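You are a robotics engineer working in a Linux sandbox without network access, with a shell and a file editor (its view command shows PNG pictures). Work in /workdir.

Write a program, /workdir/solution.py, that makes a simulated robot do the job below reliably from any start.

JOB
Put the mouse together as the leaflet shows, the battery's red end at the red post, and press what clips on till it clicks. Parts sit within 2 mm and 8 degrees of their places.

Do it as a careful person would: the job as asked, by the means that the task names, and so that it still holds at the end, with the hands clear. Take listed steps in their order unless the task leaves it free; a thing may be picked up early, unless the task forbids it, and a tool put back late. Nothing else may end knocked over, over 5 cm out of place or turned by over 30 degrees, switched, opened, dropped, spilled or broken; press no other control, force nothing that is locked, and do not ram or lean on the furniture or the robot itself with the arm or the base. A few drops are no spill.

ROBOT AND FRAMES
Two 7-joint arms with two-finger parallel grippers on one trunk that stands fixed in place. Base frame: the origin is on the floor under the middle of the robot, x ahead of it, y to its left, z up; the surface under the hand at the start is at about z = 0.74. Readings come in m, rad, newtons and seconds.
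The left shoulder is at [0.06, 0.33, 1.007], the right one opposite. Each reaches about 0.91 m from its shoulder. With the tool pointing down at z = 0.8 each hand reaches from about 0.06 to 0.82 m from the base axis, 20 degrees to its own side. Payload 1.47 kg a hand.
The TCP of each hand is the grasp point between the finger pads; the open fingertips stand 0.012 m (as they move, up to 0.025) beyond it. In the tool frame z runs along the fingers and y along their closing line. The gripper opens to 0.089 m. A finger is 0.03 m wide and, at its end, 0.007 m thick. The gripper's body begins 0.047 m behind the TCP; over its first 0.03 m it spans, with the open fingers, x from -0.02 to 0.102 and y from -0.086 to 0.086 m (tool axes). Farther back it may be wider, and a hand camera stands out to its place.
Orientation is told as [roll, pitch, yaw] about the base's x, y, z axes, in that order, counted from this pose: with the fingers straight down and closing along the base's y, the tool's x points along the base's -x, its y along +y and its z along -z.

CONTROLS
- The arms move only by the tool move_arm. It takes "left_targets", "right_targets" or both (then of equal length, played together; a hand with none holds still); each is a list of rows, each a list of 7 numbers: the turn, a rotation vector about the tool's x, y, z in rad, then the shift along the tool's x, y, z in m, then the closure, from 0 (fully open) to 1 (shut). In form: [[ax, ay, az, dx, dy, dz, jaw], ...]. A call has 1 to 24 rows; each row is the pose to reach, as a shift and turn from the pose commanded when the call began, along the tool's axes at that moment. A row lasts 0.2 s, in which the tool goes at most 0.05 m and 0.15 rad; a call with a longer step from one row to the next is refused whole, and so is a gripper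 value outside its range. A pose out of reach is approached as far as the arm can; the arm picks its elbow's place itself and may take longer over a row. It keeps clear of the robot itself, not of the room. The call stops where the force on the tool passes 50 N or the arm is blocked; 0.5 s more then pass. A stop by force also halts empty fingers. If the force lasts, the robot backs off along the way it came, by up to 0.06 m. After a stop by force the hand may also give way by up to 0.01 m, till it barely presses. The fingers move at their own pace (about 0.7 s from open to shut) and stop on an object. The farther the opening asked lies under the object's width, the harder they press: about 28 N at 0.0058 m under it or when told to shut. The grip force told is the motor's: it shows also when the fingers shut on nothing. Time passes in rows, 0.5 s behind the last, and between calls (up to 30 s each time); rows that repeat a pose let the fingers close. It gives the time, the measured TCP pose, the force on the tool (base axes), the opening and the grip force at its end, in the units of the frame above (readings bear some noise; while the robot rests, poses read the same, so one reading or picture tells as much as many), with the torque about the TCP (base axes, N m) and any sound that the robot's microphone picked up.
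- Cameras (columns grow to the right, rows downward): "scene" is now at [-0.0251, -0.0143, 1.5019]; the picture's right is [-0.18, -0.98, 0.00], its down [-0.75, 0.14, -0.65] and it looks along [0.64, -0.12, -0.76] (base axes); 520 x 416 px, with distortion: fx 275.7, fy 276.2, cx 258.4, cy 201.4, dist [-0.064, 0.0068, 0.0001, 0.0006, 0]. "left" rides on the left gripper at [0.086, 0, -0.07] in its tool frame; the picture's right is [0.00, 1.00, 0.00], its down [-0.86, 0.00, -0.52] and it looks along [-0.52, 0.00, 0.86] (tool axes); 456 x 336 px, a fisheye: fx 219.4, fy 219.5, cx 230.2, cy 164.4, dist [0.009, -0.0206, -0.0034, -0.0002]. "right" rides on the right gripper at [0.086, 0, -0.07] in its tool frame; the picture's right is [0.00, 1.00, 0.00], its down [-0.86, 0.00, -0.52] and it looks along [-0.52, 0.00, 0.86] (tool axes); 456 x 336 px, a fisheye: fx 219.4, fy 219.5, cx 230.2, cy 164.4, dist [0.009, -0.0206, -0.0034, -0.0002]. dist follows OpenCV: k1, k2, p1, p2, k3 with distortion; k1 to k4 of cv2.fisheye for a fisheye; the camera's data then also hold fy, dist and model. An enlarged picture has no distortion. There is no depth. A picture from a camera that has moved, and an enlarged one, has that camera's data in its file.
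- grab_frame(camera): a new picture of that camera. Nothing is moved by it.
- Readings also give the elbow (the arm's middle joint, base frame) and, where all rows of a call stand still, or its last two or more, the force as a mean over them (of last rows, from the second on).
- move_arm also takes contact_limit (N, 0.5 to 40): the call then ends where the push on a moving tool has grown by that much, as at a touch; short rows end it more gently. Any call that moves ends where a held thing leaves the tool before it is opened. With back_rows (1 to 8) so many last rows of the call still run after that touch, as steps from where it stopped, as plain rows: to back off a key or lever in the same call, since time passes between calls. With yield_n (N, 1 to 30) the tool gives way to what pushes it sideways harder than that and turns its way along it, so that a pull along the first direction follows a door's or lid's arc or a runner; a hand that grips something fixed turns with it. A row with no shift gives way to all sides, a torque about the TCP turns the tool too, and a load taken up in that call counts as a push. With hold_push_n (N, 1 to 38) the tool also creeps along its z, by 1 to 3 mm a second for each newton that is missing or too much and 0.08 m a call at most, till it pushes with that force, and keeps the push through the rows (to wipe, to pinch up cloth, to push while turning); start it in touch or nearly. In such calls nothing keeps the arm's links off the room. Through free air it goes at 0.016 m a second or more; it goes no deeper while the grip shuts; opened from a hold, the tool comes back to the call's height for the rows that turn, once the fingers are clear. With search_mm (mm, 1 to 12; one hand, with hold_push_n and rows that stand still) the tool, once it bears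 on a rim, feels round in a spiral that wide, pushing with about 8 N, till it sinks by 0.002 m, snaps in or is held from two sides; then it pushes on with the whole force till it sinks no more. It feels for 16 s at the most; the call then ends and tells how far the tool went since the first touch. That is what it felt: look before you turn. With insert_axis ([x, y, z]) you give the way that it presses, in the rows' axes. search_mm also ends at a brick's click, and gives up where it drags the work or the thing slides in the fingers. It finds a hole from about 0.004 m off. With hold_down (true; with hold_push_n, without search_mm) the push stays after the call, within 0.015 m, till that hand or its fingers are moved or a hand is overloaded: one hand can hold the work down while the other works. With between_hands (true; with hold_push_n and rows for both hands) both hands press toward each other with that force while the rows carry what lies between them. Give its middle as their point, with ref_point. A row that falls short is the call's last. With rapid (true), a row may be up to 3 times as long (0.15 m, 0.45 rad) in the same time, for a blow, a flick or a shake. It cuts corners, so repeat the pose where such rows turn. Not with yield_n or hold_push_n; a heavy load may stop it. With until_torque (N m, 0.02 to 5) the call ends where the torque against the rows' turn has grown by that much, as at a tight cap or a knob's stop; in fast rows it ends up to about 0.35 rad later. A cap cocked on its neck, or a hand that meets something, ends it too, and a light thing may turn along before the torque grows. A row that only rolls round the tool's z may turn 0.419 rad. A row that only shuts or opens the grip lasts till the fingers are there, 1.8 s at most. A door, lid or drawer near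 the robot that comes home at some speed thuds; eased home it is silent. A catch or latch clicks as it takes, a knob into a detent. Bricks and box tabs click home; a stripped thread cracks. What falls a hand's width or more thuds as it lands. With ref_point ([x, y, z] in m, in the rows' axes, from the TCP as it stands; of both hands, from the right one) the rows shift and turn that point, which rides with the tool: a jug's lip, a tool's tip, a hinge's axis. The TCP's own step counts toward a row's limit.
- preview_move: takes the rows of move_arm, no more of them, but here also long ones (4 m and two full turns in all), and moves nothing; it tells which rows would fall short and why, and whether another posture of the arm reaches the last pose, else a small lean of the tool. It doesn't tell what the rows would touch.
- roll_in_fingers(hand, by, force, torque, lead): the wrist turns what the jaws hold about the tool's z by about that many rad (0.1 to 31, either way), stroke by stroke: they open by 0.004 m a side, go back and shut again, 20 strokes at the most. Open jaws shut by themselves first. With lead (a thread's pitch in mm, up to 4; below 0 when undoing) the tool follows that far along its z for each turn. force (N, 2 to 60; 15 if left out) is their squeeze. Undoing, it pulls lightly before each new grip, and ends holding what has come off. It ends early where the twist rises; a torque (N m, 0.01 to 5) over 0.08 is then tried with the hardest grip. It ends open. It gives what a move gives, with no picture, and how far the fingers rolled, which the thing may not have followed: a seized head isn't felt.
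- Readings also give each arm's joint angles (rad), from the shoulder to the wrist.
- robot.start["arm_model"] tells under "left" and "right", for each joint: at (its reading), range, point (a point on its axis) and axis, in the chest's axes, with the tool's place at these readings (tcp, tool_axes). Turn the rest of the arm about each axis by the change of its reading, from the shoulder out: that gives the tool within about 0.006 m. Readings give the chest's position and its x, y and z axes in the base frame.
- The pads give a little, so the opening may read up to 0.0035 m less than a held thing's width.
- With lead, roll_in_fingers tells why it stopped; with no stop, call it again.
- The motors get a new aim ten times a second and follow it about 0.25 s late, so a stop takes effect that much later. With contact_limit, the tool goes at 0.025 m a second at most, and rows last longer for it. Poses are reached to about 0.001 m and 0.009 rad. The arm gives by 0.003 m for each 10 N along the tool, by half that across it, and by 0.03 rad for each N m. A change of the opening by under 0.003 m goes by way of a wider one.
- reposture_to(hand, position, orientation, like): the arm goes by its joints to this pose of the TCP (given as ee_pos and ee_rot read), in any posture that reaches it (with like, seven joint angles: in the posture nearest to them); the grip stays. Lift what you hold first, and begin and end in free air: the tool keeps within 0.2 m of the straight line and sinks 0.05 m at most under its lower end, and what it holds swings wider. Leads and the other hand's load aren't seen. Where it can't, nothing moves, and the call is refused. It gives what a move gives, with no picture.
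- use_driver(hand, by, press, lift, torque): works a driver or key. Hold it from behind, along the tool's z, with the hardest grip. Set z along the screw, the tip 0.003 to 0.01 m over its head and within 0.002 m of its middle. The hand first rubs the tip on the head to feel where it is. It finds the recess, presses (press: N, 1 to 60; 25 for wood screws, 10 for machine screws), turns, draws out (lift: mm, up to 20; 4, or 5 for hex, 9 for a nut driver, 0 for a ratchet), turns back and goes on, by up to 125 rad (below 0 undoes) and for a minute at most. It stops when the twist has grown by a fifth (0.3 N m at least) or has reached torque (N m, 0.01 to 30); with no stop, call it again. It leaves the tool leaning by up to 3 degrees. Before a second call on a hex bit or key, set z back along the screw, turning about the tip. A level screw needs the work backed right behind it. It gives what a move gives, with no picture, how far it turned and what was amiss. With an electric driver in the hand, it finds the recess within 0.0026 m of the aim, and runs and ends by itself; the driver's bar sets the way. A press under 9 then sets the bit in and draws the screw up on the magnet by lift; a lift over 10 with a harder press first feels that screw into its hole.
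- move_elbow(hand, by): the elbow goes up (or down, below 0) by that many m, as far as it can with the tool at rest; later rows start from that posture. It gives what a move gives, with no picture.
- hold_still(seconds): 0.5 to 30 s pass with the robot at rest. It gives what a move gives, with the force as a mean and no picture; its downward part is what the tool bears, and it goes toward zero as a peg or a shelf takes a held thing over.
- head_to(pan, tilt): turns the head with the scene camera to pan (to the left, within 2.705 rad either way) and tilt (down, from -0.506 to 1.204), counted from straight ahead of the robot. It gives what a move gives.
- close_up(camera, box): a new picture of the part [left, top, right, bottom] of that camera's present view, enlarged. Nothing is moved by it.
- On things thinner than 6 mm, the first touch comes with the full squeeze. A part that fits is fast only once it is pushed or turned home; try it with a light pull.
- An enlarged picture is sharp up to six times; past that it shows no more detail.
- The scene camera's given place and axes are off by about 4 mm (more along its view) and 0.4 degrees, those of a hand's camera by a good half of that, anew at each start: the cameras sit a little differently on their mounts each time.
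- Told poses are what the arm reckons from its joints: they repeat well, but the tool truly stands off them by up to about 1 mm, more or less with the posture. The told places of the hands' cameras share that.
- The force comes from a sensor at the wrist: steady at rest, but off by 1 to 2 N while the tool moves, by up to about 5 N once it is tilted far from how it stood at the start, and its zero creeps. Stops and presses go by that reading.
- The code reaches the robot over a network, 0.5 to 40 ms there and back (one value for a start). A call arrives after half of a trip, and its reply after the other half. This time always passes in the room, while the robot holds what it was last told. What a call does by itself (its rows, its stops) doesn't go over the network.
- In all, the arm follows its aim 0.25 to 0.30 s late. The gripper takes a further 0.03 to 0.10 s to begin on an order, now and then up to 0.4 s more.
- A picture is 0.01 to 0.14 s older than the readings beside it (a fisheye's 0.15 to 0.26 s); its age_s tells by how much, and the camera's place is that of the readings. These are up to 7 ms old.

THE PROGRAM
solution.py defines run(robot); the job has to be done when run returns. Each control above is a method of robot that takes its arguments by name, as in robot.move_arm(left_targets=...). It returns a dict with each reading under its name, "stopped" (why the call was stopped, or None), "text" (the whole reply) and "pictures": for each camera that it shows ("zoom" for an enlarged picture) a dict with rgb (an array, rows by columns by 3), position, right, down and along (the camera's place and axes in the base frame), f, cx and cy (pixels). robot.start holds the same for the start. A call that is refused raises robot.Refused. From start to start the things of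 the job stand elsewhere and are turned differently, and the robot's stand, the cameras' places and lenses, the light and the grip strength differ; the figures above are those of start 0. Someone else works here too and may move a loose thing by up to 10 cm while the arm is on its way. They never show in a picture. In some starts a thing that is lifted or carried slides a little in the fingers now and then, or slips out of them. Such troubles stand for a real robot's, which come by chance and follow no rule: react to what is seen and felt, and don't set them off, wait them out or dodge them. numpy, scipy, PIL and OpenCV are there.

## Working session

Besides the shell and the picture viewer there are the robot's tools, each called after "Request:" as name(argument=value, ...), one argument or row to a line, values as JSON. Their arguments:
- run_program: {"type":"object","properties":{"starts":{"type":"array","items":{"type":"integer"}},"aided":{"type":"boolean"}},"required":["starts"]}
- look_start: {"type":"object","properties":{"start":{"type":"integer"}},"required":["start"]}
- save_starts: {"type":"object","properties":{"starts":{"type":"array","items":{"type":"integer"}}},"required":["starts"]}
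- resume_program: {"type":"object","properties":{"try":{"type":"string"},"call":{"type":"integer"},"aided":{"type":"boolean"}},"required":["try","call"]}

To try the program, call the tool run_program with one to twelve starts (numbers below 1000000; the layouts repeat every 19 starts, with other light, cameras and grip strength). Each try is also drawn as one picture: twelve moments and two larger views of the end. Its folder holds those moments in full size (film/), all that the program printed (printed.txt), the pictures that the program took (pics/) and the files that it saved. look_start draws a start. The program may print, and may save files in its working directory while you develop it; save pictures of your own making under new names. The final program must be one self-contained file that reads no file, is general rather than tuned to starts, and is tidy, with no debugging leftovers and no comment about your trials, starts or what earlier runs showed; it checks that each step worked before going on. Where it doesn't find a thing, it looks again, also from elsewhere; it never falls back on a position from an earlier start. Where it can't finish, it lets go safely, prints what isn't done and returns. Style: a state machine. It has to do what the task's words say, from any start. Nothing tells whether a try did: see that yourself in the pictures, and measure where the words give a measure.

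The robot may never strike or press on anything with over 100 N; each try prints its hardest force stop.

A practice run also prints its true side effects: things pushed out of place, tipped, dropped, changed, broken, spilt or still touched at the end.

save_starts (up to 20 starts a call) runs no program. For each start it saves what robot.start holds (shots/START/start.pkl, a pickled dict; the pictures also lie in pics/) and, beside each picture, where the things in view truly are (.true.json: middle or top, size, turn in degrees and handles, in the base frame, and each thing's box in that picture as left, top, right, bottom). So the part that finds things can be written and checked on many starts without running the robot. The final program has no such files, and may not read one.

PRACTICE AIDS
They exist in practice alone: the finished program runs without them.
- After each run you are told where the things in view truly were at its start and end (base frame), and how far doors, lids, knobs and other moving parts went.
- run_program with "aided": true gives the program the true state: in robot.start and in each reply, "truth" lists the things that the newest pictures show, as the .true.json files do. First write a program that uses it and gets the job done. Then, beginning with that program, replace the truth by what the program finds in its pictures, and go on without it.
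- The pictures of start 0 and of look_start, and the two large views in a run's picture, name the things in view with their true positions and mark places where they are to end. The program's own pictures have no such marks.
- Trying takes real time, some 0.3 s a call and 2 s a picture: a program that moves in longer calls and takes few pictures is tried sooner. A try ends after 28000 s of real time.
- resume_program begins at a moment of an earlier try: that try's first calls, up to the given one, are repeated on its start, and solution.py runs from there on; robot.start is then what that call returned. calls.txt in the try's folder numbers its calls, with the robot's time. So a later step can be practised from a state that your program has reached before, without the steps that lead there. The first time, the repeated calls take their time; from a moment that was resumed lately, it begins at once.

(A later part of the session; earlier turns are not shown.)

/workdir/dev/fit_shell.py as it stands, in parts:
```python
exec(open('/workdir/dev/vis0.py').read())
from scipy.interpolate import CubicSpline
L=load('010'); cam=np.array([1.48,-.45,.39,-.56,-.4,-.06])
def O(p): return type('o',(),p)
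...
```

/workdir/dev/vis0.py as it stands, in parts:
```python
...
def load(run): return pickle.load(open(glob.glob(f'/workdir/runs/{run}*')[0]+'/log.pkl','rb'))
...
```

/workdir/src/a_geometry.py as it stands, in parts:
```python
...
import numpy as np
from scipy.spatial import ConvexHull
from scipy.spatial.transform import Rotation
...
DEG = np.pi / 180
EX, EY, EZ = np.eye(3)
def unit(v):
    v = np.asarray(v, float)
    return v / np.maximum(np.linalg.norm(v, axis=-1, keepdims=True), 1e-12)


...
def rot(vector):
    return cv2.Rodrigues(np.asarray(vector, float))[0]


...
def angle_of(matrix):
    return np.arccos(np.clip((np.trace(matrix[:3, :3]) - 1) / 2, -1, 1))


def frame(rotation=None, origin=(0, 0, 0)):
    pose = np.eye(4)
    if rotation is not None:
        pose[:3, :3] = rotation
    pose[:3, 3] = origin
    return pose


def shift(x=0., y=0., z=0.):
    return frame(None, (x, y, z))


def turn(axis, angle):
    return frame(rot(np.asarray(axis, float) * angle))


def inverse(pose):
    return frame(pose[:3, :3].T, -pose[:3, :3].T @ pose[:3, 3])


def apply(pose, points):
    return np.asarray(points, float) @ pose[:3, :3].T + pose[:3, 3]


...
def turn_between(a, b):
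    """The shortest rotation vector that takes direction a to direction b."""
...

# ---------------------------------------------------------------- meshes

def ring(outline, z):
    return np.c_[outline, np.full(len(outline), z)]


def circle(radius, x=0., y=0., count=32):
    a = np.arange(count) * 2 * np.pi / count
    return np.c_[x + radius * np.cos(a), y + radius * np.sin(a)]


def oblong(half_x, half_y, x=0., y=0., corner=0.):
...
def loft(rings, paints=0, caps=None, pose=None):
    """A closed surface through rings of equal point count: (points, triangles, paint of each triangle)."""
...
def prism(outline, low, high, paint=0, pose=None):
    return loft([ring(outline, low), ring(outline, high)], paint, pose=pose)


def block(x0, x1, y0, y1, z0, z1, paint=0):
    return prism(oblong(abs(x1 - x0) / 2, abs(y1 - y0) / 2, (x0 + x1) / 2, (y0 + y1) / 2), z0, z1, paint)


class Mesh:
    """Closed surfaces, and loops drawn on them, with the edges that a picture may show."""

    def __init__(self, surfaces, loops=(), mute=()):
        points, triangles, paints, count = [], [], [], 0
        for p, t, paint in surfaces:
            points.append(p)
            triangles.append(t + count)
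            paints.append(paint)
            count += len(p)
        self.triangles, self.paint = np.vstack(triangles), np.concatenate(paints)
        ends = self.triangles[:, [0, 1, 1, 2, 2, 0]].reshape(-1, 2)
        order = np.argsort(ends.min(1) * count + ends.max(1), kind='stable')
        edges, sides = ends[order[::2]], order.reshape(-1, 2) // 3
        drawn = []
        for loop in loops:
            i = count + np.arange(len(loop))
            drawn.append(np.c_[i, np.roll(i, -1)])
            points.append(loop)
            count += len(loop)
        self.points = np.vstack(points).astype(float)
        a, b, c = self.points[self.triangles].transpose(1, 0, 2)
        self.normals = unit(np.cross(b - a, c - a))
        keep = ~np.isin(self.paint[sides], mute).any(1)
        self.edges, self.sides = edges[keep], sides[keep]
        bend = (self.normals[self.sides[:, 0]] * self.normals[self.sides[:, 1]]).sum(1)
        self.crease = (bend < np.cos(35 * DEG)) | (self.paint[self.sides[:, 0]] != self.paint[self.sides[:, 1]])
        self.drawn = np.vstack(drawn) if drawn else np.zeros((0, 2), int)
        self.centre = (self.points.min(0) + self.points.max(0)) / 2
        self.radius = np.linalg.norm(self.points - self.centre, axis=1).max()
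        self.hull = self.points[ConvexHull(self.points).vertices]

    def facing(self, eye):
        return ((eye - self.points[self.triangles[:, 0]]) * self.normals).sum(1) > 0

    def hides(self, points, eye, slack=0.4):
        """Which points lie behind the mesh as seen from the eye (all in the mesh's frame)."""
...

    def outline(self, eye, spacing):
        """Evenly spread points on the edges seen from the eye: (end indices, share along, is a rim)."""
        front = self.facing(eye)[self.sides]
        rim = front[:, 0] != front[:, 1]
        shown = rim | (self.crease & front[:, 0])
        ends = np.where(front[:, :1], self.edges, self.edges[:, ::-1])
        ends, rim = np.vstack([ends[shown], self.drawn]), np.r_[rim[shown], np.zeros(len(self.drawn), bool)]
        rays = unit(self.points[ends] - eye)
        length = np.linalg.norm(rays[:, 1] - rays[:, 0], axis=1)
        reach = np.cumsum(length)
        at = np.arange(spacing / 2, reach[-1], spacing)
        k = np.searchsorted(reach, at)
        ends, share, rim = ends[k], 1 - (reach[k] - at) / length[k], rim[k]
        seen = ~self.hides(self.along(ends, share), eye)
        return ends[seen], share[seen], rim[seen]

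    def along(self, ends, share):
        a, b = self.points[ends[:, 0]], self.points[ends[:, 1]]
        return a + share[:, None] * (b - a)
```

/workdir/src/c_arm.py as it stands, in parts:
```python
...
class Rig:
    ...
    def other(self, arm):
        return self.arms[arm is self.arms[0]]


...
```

```bash
cd /workdir && grep -n "def zoom" -A22 dev/xlib.py | head -60; python3 - <<'EOF'
exec(open('/workdir/dev/vis0.py').read())
L=load('010'); print({k:(v if k!='rgb' else v.shape) for k,v in L[20]['pic'].items()}); print(L[20]['pose'],L[20]['open'])
st=pickle.load(open('shots/0/start.pkl','rb'))
for c in ('scene','left'): print({k:(v if k!='rgb' else v.shape) for k,v in st['pictures'][c].items()})
exec(open('/workdir/dev/fit_cover.py').read().split("if __name__")[0].split("\n",1)[1]) if 0 else None
EOF
```

```text
49:    def zoom(s,h,u=230,v=164,z=6,tag=None):
50-        w,hh=456/z/2,336/z/2
51-        r=s.r.close_up(camera=h,box=[u-w,v-hh,u+w,v+hh])
52-        s.log.append(dict(tag=tag,hand=h,pic=r['pictures']['zoom'],pose=s.pose(h),truth=r.get('truth')))
53-        return r
54-    def save(s,name='log.pkl'): pickle.dump(s.log,open(name,'wb'))
55-def fish_px(pic,P):
56-    d=np.array(P)-pic['position']; c=np.array([d@pic['right'],d@pic['down'],d@pic['along']])
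57-    r=np.hypot(c[0],c[1]); th=np.arctan2(r,c[2]); k=pic['dist']
58-    td=th*(1+k[0]*th**2+k[1]*th**4+k[2]*th**6+k[3]*th**8)
59-    return pic['cx']+pic['f']*td*c[0]/max(r,1e-9), pic['cy']+pic['fy']*td*c[1]/max(r,1e-9)
60:def zoom_at(x,h,P,size,tag=None):
61-    p,R=x.pose(h); Rc=R@CAMR; pic=dict(x.intr[h]); pic.update(position=p+R@CAMP,right=Rc[:,0],down=Rc[:,1],along=Rc[:,2])
62-    u,v=fish_px(pic,P); w=max(size/np.linalg.norm(P-pic['position'])*pic['f']/2,20)
63-    r=x.r.close_up(camera=h,box=[float(u-w),float(v-w),float(u+w),float(v+w)])
64-    x.log.append(dict(tag=tag,hand=h,pic=r['pictures']['zoom'],pose=x.pose(h),truth=r.get('truth'),text=r['text']))
65-    return r
66-def skew(a): return np.array([[0,-a[2],a[1]],[a[2],0,-a[0]],[-a[1],a[0],0]])
67-class Arm:
68-    def __init__(s,start,h):
69-        m=start['arm_model'][h]; s.at=np.array(m['at']); s.lim=np.array(m['range'])
70-        C=np.array(start['chest axes']).T; c=np.array(start['chest position'])
71-        s.pt=np.array(m['point'])@C.T+c; ax=np.array(m['axis'])@C.T; s.ax=ax/np.linalg.norm(ax,axis=1)[:,None]
72-        s.tcp=C@np.array(m['tcp'])+c; s.R=Rot.from_matrix(C@np.array(m['tool_axes']).T).as_matrix()
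73-        s.K=[skew(a) for a in s.ax]; s.K2=[k@k for k in s.K]
74-    def fk(s,q):
75-        R=np.eye(3); t=np.zeros(3); P=[];A=[]
76-        for i in range(7):
77-            P.append(R@s.pt[i]+t); A.append(R@s.ax[i]); d=q[i]-s.at[i]
78-            Ri=np.eye(3)+np.sin(d)*s.K[i]+(1-np.cos(d))*s.K2[i]
79-            t=t+R@(s.pt[i]-Ri@s.pt[i]); R=R@Ri
80-        return R@s.tcp+t,R@s.R,np.array(P),np.array(A)
81-    def ik(s,p,R,q,n=60):
82-        q=np.array(q,float)
{'position': array([ 0.67, -0.19,  0.92]), 'right': array([-1., -0.,  0.]), 'down': array([-0.  ,  0.86,  0.52]), 'along': array([-0.  ,  0.52, -0.86]), 'f': 825.5, 'cx': 231.0, 'cy': 367.8, 'age_s': 0.224, 'rgb': (456, 456, 3)}Traceback (most recent call last):
  File "<stdin>", line 2, in <module>
KeyError: 'open'
```

```bash
cd /workdir && python3 - <<'EOF'
s=open('src/a_geometry.py').read()
a=s.index("    def outline(self, eye, spacing):")
s=s[:a]+'''    def outline(self, eye, spacing):
        """Evenly spread points on the edges seen from the eye, their directions, and which lie on a rim."""
        front = self.facing(eye)[self.sides]
        rim = front[:, 0] != front[:, 1]
        shown = rim | (self.crease & front[:, 0])
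        ends = np.where(front[:, :1], self.edges, self.edges[:, ::-1])
        ends = self.points[np.vstack([ends[shown], self.drawn])]
        rim = np.r_[rim[shown], np.zeros(len(self.drawn), bool)]
        length = np.linalg.norm(unit(ends[:, 1] - eye) - unit(ends[:, 0] - eye), axis=1)
        k, points = spread_along(ends, length, spacing)
        seen = ~self.hides(points, eye)
        return points[seen], unit(ends[k, 1] - ends[k, 0])[seen], rim[k][seen]

    def sketch(self, eye):
        """A rough outline, remembered for each direction of view."""
        key = tuple(np.round(unit(eye - self.centre) * 6).astype(int))
        if key not in self.sketches:
            direction = unit(np.add(key, (0.02, 0.03, 0.01)))
            self.sketches[key] = self.outline(self.centre + 20 * self.radius * direction, 1 / 200)
        return self.sketches[key]

    def cloud(self):
        """Points on the surface and along its creases, about a millimetre apart."""
        a, b, c = self.points[self.triangles].transpose(1, 0, 2)
        area = np.cumsum(np.linalg.norm(np.cross(b - a, c - a), axis=1) / 2)
        k = np.searchsorted(area, np.arange(0.5, area[-1]))
        u, v = (np.arange(len(k))[:, None] * [0.7548777, 0.5698403] % 1).T
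        u, v = np.where(u + v > 1, [1 - u, 1 - v], [u, v])[..., None]
        ends = self.points[self.edges[self.crease]]
        creases = spread_along(ends, np.linalg.norm(ends[:, 1] - ends[:, 0], axis=1), 0.6)[1]
        return np.vstack([a[k] + u * (b - a)[k] + v * (c - a)[k], creases])
'''
s=s.replace('''class Mesh:''','''def spread_along(ends, lengths, spacing):
    """Evenly spaced points on a chain of segments, with the segment that each lies on."""
    reach = np.cumsum(lengths)
    at = np.arange(spacing / 2, reach[-1], spacing)
    k = np.searchsorted(reach, at)
    return k, ends[k, 1] + ((reach[k] - at) / lengths[k])[:, None] * (ends[k, 0] - ends[k, 1])


class Mesh:''')
s=s.replace("def __init__(self, surfaces, loops=(), mute=()):","def __init__(self, surfaces, loops=()):")
s=s.replace("keep = ~np.isin(self.paint[sides], mute).any(1)","keep = (self.paint[sides] != UNSEEN).all(1)")
s=s.replace("# ---------------------------------------------------------------- meshes\n","# ---------------------------------------------------------------- meshes\n\nUNSEEN = -1  # paint of faces whose edges are not to be looked for\n\n")
s=s.replace("        self.hull = self.points[ConvexHull(self.points).vertices]\n","        self.hull = self.points[ConvexHull(self.points).vertices]\n        self.sketches = {}\n")
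s=s.replace("from scipy.spatial import ConvexHull","from scipy.interpolate import CubicSpline\nfrom scipy.spatial import ConvexHull")
open('src/a_geometry.py','w').write(s)
EOF
cat > src/b_models.py <<'EOF'


# ---------------------------------------------------------------- the parts

# A paint is a range of log(red / green), log(blue / green) and log(brightness against the mat).
PAINTS = {
    'pink': ((0.50, 0.95), (0.03, 0.35), (-1.0, 0.8)),
    'red': ((0.85, 1.60), (-0.45, 0.00), (-0.8, 0.8)),
    'blue': ((-0.90, -0.25), (0.40, 1.00), (-0.9, 0.7)),
    'yellow': ((0.12, 0.35), (-1.90, -1.00), (-0.6, 0.8)),
    'brass': ((-0.08, 0.35), (-1.40, -0.50), (-0.8, 0.8)),
    'green': ((-0.90, -0.48), (-0.60, -0.32), (-0.7, 0.3)),
    'grey': ((-0.05, 0.04), (-0.03, 0.06), (-0.7, 0.12)),
    'white': ((-0.03, 0.05), (-0.17, -0.02), (-0.3, 0.8)),
    'black': ((-0.10, 0.10), (-0.15, 0.12), (-3.0, -0.9)),
}
UPRIGHT = [(0, 0, -1)]
ON_EDGE = turn(EX, 90 * DEG)


class Kind:
    """A sort of thing: its shape and paints, where fingers can pinch it and which sides it rests on."""

    def __init__(self, name, surfaces, loops=(), bulk=(), paints=(), pinches=(), downs=UPRIGHT, axis=EZ, folds=1,
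                 flip=None):
        self.name, self.mesh, self.paints, self.pinches = name, Mesh(surfaces, loops), paints, pinches
        self.cloud = Mesh([*surfaces, *bulk]).cloud()
        self.downs, self.axis, self.round = unit(downs), axis, folds > 2
        self.symmetries = [turn(axis, 2 * np.pi * k / folds) for k in range(folds)]
        if flip is not None:
            self.symmetries += [pose @ turn(flip, np.pi) for pose in self.symmetries]

    def nearest(self, pose, to):
        """The pose that looks the same as this one and is turned least from the other."""
        if self.round:
            pose = min((pose @ same for same in self.symmetries), key=lambda p: angle_of(inverse(to) @ p))
            return frame(rot(turn_between(to[:3, :3] @ self.axis, pose[:3, :3] @ self.axis)) @ to[:3, :3], pose[:3, 3])
        return min((pose @ same for same in self.symmetries), key=lambda p: angle_of(inverse(to) @ p))

    def apart(self, pose, other):
        """Distance between the middles and angle between the attitudes of two poses."""
        pose = self.nearest(pose, other)
        middles = apply(pose, self.mesh.centre), apply(other, self.mesh.centre)
        return np.linalg.norm(middles[0] - middles[1]), angle_of(inverse(other) @ pose)


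def pinch(axis, x, y, z):
    """The two faces of a box across an axis, as points; a single number stands for plus and minus that."""
    spans = [span if np.ndim(span) else (-span, span) for span in (x, y, z)]
    lines = [np.linspace(low, high, 1 + int(min(np.ceil(high - low), 12))) for low, high in spans]
    return axis, [np.array(list(itertools.product(*[[spans[k][end]] if axis[k] else lines[k] for k in range(3)])))
                  for end in (0, 1)]


def turned(profile, paints=0, x=0., y=0., count=24, pose=None):
    return loft([ring(circle(radius, x, y, count), z) for radius, z in profile], paints, pose=pose)


def rounded(half_x, half_y, corner, profile):
    return loft([ring(oblong(half_x - inset, half_y - inset, corner=corner - inset / 2), z) for inset, z in profile])


def arc(a, b, power, start, end, count):
    angles = np.linspace(start, end, count)
    rays = np.c_[np.cos(angles), np.sin(angles)]
    return rays * [a, b] * (np.abs(rays) ** power).sum(1, keepdims=True) ** (-1 / power)


def pocket(shape):
    return loft([ring(shape(grown), z) for grown, z in ((1.3, 3.5), (1.3, 9), (1, 9), (0.73, 9), (0, 8.27), (0, 4))],
                [UNSEEN, UNSEEN, 0, 0, 0], caps=(UNSEEN, 0))


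def fork(x, y):
    prong = np.array([[5, 11.5], [5, 16.3], [3.16, 16.3], [1.83, 14.2], [1.83, 11.5]])
    return [block(x - 5, x + 5, y - 1.53, y + 1.53, 0, 11.5)] + [
        prism(prong * [side, 1] + [x, 0], -y - 1.53, -y + 1.53, pose=ON_EDGE) for side in (1, -1)]


def make_base():
    plate, sole = (arc(a, b, 2.78, 0, 2 * np.pi, 65)[:-1] for a, b in ((56.2, 25.2), (59.9, 29)))
    nose = np.array([[51, 17], [51, 19.3], [55, 17], [58, 12.8], [60, 4], [57, 4]])
    surfaces = [block(4.1, 6.6, -4, 4, 9, 15.9), block(-49.25, -47.2, -4, 4, 9, 14.35),
                prism(nose, -7.2, 7.2, UNSEEN, ON_EDGE), prism(sole, 0, 3.4, UNSEEN),
                pocket(lambda e: oblong(25.6 + e, 7.4 + e, -21.5)), pocket(lambda e: oblong(6.26 + e, 8.26 + e, 17)),
                pocket(lambda e: oblong(6.26 + e, 2.5 + e, -29, 14))]
    for side in (1, -1):
        surfaces += [block(-25, 25, side * 29.56, side * 37.4, 0, 3.35), block(side * 60.6, side * 68.43, -11, 11, 0, 3.35),
                     turned([(2.2, 9), (2.2, 17.95), (1.2, 19.1)], 0, 14.5, side * 15, 16),
                     pocket(lambda e: circle(6.26 + e, -5, side * 17))]
    bulk = [prism(plate, 4, 9), prism(sole, 0, 4), prism(nose, -7.2, 7.2, pose=ON_EDGE)]
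    return Kind('base', surfaces, [ring(plate, 9)], bulk)


def make_circuit_board():
    surfaces = [prism(np.array([[-21, -21], [7, -21], [21, -14], [21, 14], [7, 21], [-21, 21]]), 0, 1.55)]
    loops = [ring(oblong(4, 5.45, -12.1), 1.55)]
    for side in (1, -1):
        surfaces += fork(10, side * 5.3) + [loft([
            ring(oblong(6.63 + grown, 3.12 + grown, 3.95, side * 13.03), z)
            for grown, z in ((1.55, 1.55), (1.55, 4.6), (0.82, 4.6), (0, 3.78), (0, 1.56))])]
        loops.append(ring(circle(2.5, -14.6, side * 15, 24), 1.55))
    return Kind('circuit board', surfaces, loops, paints=['green'], downs=UPRIGHT + [(-0.5, 0, 1)],
                pinches=[pinch(EY, (5, 15), 6.83, (2, 13)), pinch(EY, (-21, 7), 21, (0, 1.55))])


def make_cover(colour, side):
    share = np.linspace(0, 1, 13)
    stations = 8.55 + 49.4 * np.sin(share * 0.45 * np.pi) / np.sin(0.45 * np.pi)
    sizes = CubicSpline(np.linspace(0, 1, 5), [(29, 31.8), (28.06, 27.2), (25.07, 21.53), (19.63, 15.78), (12.76, 9.4)])
    rings = []
    for x, size in zip(stations, sizes(share)):
        walls = [arc(a, b, 2.62, 0, np.arctan2((1 - (7.65 / a) ** 2.62) ** (1 / 2.62), 7.65 / a), 10)
                 for a, b in (size, size - 1.88)]
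        rings.append(np.c_[np.full(20, x), np.vstack([walls[0], walls[1][::-1]])] * [1, side, 1])
    tube = turned([(2.35, 7.2), (2.35, 6.7), (3.62, 6.7), (3.62, 25)], 1, 14.5, side * 15, 16)
    return Kind(f'{colour} cover', [loft(rings), tube], paints=[colour], pinches=[(EX, [rings[0], rings[-1]])],
                downs=[(-0.07, -0.986 * side, -0.154), (0.23, 0.77 * side, 0.6)])


def make_palm_shell():
    rings = []
    for x in 8.4 - 68.26 * np.sin(np.linspace(0, np.pi / 2, 14)):
        u = x / 60
        a = 29.08 * (1 - abs(u) ** 2.71) ** (1 / 2.71)
        b = (32.86 - 6.31 * u - 0.57 * u * u) * (1 - abs(u) ** 2.16) ** (1 / 2.16)
        walls = arc(a, b, 2.62, 0, np.pi, 21), arc(max(a - 1.9, 1), max(b - 1.9, 0.5), 2.62, np.pi, 0, 21)
        rings.append(np.c_[np.full(42, x), np.vstack(walls)])
    return Kind('palm shell', [loft(rings)], paints=['pink'], pinches=[pinch(EY, (-18, 8), 29, (0, 8))],
                downs=UPRIGHT + [(-0.1, 0, 1), (1, 0, 0)])


ALL_SIDES = UPRIGHT + [EX, EY, EZ]
BASE = make_base()
RECEIVER = Kind('receiver', [block(-6, 6, -2.1, 2.1, 0, 9.9),
                             rounded(7, 3.05, 1.1, [(0.8, 9.9), (0, 10.7), (0, 16.2), (0.8, 17)])],
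                paints=['blue'], downs=UPRIGHT + [(1, 0, -0.09), (0, 1, -0.09), EZ], folds=2,
                pinches=[pinch(EY, 6, 3.05, (10.7, 16.2)), pinch(EX, 7, 2, (10.7, 16.2)), pinch(EZ, 6, 2.1, (0, 17))])
BATTERY = Kind('battery', [turned([(6.95, -24.75), (6.95, 12.2), (6.95, 23.3), (2.5, 23.3), (2.5, 24.75)], [0, 1, 2, 2],
                                  pose=turn(EY, 90 * DEG))],
               paints=['red', 'black'], axis=EX, folds=12, pinches=[pinch(EY, (-24, 23), 6.95, 0), pinch(EX, 24.75, 1.5, 1.5)])
WEIGHT = Kind('weight', [turned([(5.3, -8.5), (6, -7.8), (6, 7.8), (5.3, 8.5)])], paints=['brass'],
              downs=UPRIGHT + [EY], folds=12, flip=EX, pinches=[pinch(EX, 6, 0, 7.8), pinch(EZ, 3.5, 3.5, 8.5)])
LENS = Kind('lens', [block(-6, 6, -8, 8, 0, 4.1), block(-3.4, 3.4, -4.95, 4.95, 4.1, 13.4)], paints=['yellow'],
            downs=UPRIGHT + [(1, 0, 0.28), (0, 1, 0.33), EZ], folds=2,
            pinches=[pinch(EY, 3.4, 4.95, (4.1, 13.4)), pinch(EX, 3.4, 4.95, (4.1, 13.4)),
                     pinch(EY, 6, 8, (0, 4.1)), pinch(EX, 6, 8, (0, 4.1)), pinch(EZ, 3.4, 4.95, (0, 13.4))])
CIRCUIT_BOARD = make_circuit_board()
SWITCH = Kind('microswitch', [block(-6.35, 6.35, -2.85, 2.85, 0, 9), block(-1.3, 1.3, -0.7, 0.7, 9, 9.5)],
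              paints=['red'], downs=ALL_SIDES, folds=2,
              pinches=[pinch(axis, 6.35, 2.85, (0, 9)) for axis in (EX, EY, EZ)])
WHEEL = Kind('scroll wheel', [turned([(9.35, -3.3), (10, -2.7), (10, 2.7), (9.35, 3.3)], count=36, pose=ON_EDGE),
                              turned([(1.5, -6.9), (1.5, 6.9)], count=12, pose=ON_EDGE)],
             paints=['grey'], downs=UPRIGHT + [(0, 1, -0.45)], axis=EY, folds=12, flip=EZ,
             pinches=[(EY, [apply(ON_EDGE, ring(circle(9.3), z)) for z in (3.3, -3.3)]), pinch(EX, 10, 2.7, 0)])
BUTTON = Kind('speed button', [rounded(6.55, 7.25, 2.1, [(0, 0), (0, 7.2), (0.4, 7.6), (0, 8), (0, 23.05), (1.05, 24.1)])],
              [ring(oblong(4.4, 5.9), 0)], paints=['white'], downs=ALL_SIDES, folds=2,
              pinches=[pinch(EY, 4.5, 7.25, (0, 23)), pinch(EX, 6.55, 5.2, (0, 23)), pinch(EZ, 5, 6, (0, 24.1))])
PINK_COVER, GREY_COVER, PALM_SHELL = make_cover('pink', 1), make_cover('grey', -1), make_palm_shell()

# The project board carries the base in its middle, with the nose along x, and a few stands.
MAT = (-300, 300, -175, 115)
MAT_HEIGHT, BASKET_HEIGHT, SHIRT_HEIGHT = 11., 49., 82.
BASKETS = [(-616, -319, -206, 36), (319, 616, -206, 36)]
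LEAFLET_WIDTH, LEAFLET_LENGTH, LEAFLET_SLOPE = 422., 302., 62 * DEG
PROJECT_BOARD = Mesh([block(*MAT, -MAT_HEIGHT, 0)])
LEAFLET = Mesh([block(-LEAFLET_WIDTH / 2, LEAFLET_WIDTH / 2, 0, LEAFLET_LENGTH, -5, 0)])
LEAFLET_LEAN = shift(z=2.4 - MAT_HEIGHT) @ turn(EX, LEAFLET_SLOPE)
STAND_PIN = Kind('stand pin', [turned([(3.9, 0), (3.9, 6.6), (2.1, 6.6), (2.1, 11.9), (1.1, 13)], count=16)], folds=12)
RAIL = Kind('rail', [block(-2, 2, -17, 17, 0, 8)])
BAR = Kind('bar', [block(-14, 14, -1.3, 1.3, 0, 3)])
STANDS = [(STAND_PIN, shift(194.6, 45)), (STAND_PIN, shift(194.6, -5)), (RAIL, shift(-142, -95)), (RAIL, shift(-118, -95)),
          (BAR, shift(-212, 78.8)), (BAR, shift(-212, 61.2)), (Kind('holder', [block(-14.8, 14.8, -9, 9, 0, 5)]), shift(-125, 70)),
          (Kind('wheel stand', fork(0, 5.3) + fork(0, -5.3)), shift(125, 65))]
ON_STANDS = {CIRCUIT_BOARD: shift(-130, -95, 8), WHEEL: shift(125, 65, 13)}
EOF
cat > dev/t0.py <<'EOF'
import time; t=time.time()
exec(open('/workdir/src/a_geometry.py').read()+open('/workdir/src/b_models.py').read())
print(time.time()-t); np.set_printoptions(suppress=True,precision=3)
from scipy.optimize import minimize
for k in (BASE,RECEIVER,BATTERY,WEIGHT,LENS,CIRCUIT_BOARD,SWITCH,WHEEL,BUTTON,PINK_COVER,PALM_SHELL):
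    m=k.mesh; T=m.points[m.triangles]; v=np.linalg.det(T)/6; com=(T.sum(1)/4*v[:,None]).sum(0)/v.sum()
    t=time.time(); o=m.outline(m.centre+[30,50,150],5/1000); t=time.time()-t
    print(k.name,len(m.triangles),len(k.cloud),len(o[0]),len(m.sketch(m.centre+[30,50,150])[0]),'ms %.1f'%(t*1e3),'vol %.0f'%v.sum(),com)
    if k in (PINK_COVER,PALM_SHELL,LENS,WHEEL,RECEIVER,CIRCUIT_BOARD):
        h=ConvexHull(m.hull); out={}
        for d in unit(np.random.randn(150,3)):
            for it in range(600):
                p=m.hull[np.argmax(m.hull@d)]-com; d=unit(d-(p-(p@d)*d)*0.004*0.992**it)
            out.setdefault(tuple(np.round(d*5)),[]).append(d)
        print('   ',[(np.mean(v,0).round(2).tolist(),len(v)) for v in out.values() if len(v)>2])
EOF
python3 dev/t0.py
```

```text
0.5681095123291016
base 1420 55080 1870 232 ms 17.5 vol 28517 [0.568 0.152 2.589]
receiver 168 1234 144 110 ms 0.6 vol 1073 [-0.    -0.     9.499]
    [([-0.0, 1.0, -0.09], 68), ([1.0, 0.0, -0.09], 8), ([-1.0, 0.0, -0.09], 11), ([-0.0, -0.0, 1.0], 8), ([-0.0, -0.0, -1.0], 5), ([0.0, -1.0, -0.09], 47)]
battery 236 2685 205 65 ms 1.1 vol 7237 [-0.629 -0.     0.   ]
weight 188 1067 125 98 ms 0.4 vol 1883 [ 0. -0.  0.]
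lens 24 1446 169 113 ms 0.3 vol 1413 [0.    0.    5.018]
    [([-0.96, 0.0, 0.27], 29), ([0.0, 0.0, -1.0], 33), ([-0.0, 0.0, 1.0], 11), ([0.96, 0.0, 0.27], 36), ([0.0, 0.95, 0.31], 20), ([-0.0, -0.95, 0.31], 17)]
circuit board 180 7707 930 248 ms 2.1 vol 3857 [2.031 0.    2.481]
    [([0.0, -0.0, -1.0], 74), ([-0.49, -0.0, 0.87], 35), ([0.0, 0.72, 0.69], 10), ([0.93, -0.0, 0.38], 15), ([-0.0, -0.72, 0.69], 16)]
microswitch 24 700 95 90 ms 0.6 vol 653 [0.    0.    4.513]
scroll wheel 328 1571 164 129 ms 0.6 vol 2132 [-0. -0. -0.]
    [([-0.15, -0.91, -0.38], 6), ([-0.38, -0.91, 0.16], 9), ([-0.12, -0.91, 0.4], 5), ([0.39, -0.91, -0.13], 6), ([-0.38, 0.91, 0.18], 4), ([-0.16, 0.91, 0.38], 6), ([0.17, -0.91, -0.37], 6), ([0.13, -0.91, 0.39], 5), ([0.39, -0.91, 0.15], 5), ([-0.2, 0.91, -0.36], 5), ([-0.42, -0.91, -0.02], 5), ([0.14, 0.91, -0.39], 5), ([0.91, -0.0, -0.42], 3), ([0.29, -0.91, 0.29], 3), ([-0.71, 0.0, 0.71], 4), ([0.19, 0.91, 0.37], 5), ([0.04, 0.91, 0.42], 3), ([-0.29, -0.91, -0.29], 4), ([-0.29, -0.91, 0.29], 3), ([-0.38, 0.91, -0.18], 4), ([0.37, 0.91, -0.17], 5)]
speed button 236 2094 230 123 ms 1.0 vol 4442 [ 0.     0.    11.985]
pink cover 640 4751 175 46 ms 0.9 vol 3740 [26.838 18.848 14.876]
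    [([0.23, 0.78, 0.58], 80), ([-0.09, -0.98, -0.18], 36), ([-0.14, -0.43, -0.89], 20), ([-0.95, -0.27, -0.18], 6), ([0.24, 0.69, 0.68], 7)]
palm shell 1172 14331 263 60 ms 2.3 vol 11660 [-22.338   0.01   19.265]
    [([-0.0, 0.0, -1.0], 29), ([1.0, 0.0, 0.0], 11), ([-0.17, -0.0, 0.99], 110)]
```

```bash
cd /workdir && ls -la . src dev | head -120
```

```text
.:
total 56
drwxr-xr-x  8 agent agent  4096 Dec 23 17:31 .
drwxr-xr-x 22 root  root   4096 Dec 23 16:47 ..
drwxr-xr-x  2 agent agent  4096 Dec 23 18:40 dev
drwxr-xr-x  2 agent agent  4096 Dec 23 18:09 pics
drwxr-xr-x 36 agent agent  4096 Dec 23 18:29 runs
drwxr-xr-x 21 agent agent  4096 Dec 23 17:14 shots
-rw-r--r--  1 agent agent 17045 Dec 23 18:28 solution.py
drwxr-xr-x  2 agent agent  4096 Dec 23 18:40 src
drwxr-xr-x  3 agent agent  4096 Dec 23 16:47 start0
-rw-r--r--  1 agent agent   691 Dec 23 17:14 tools_truth.py

dev:
total 184
drwxr-xr-x 2 agent agent 4096 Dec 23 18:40 .
drwxr-xr-x 8 agent agent 4096 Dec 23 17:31 ..
-rw-r--r-- 1 agent agent  518 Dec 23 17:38 an7.py
-rw-r--r-- 1 agent agent 1787 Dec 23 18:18 an_furn.py
-rw-r--r-- 1 agent agent 1481 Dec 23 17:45 base.pkl
-rwxr-xr-x 1 agent agent  107 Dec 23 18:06 build.sh
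-rw-r--r-- 1 agent agent  733 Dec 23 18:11 canvas.py
-rw-r--r-- 1 agent agent  424 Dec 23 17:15 e1.py
-rw-r--r-- 1 agent agent 1588 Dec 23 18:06 e10.py
-rw-r--r-- 1 agent agent 1682 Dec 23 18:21 e11.py
-rw-r--r-- 1 agent agent  959 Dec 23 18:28 e12.py
-rw-r--r-- 1 agent agent  897 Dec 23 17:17 e2.py
-rw-r--r-- 1 agent agent  996 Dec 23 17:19 e3.py
-rw-r--r-- 1 agent agent  825 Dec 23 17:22 e4.py
-rw-r--r-- 1 agent agent  849 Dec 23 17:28 e5.py
-rw-r--r-- 1 agent agent 1292 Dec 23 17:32 e6.py
-rw-r--r-- 1 agent agent  664 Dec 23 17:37 e7.py
-rw-r--r-- 1 agent agent 2225 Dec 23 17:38 e8.py
-rw-r--r-- 1 agent agent 2016 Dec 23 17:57 e9.py
-rw-r--r-- 1 agent agent 2327 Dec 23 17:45 fit_base.py
-rw-r--r-- 1 agent agent 2462 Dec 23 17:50 fit_cover.py
-rw-r--r-- 1 agent agent 2753 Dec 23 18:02 fit_misc.py
-rw-r--r-- 1 agent agent 3106 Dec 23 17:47 fit_parts.py
-rw-r--r-- 1 agent agent 3734 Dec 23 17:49 fit_shell.py
-rw-r--r-- 1 agent agent 1573 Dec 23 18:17 fit_station.py
-rw-r--r-- 1 agent agent 2275 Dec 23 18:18 fit_station2.py
-rw-r--r-- 1 agent agent 8459 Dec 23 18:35 geom_old.py
-rw-r--r-- 1 agent agent  703 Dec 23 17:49 grey.pkl
-rw-r--r-- 1 agent agent  872 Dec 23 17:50 grey2.pkl
-rw-r--r-- 1 agent agent  686 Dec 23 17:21 lm.py
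-rwxr-xr-x 1 agent agent   65 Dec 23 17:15 mk.sh
-rw-r--r-- 1 agent agent  578 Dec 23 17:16 mont.py
-rw-r--r-- 1 agent agent  562 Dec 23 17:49 palm.pkl
-rw-r--r-- 1 agent agent  703 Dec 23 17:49 pink.pkl
-rw-r--r-- 1 agent agent  872 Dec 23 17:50 pink2.pkl
-rw-r--r-- 1 agent agent 1039 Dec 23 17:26 rect.py
-rw-r--r-- 1 agent agent 3200 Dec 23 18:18 scene.pkl
-rw-r--r-- 1 agent agent 1077 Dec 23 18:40 t0.py
-rw-r--r-- 1 agent agent 5912 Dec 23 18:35 vis0.py
-rw-r--r-- 1 agent agent 6645 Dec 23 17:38 xlib.py

src:
total 40
drwxr-xr-x 2 agent agent  4096 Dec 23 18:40 .
drwxr-xr-x 8 agent agent  4096 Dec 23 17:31 ..
-rw-r--r-- 1 agent agent  9733 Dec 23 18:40 a_geometry.py
-rw-r--r-- 1 agent agent 10543 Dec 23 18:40 b_models.py
-rw-r--r-- 1 agent agent  7627 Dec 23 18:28 c_arm.py
```

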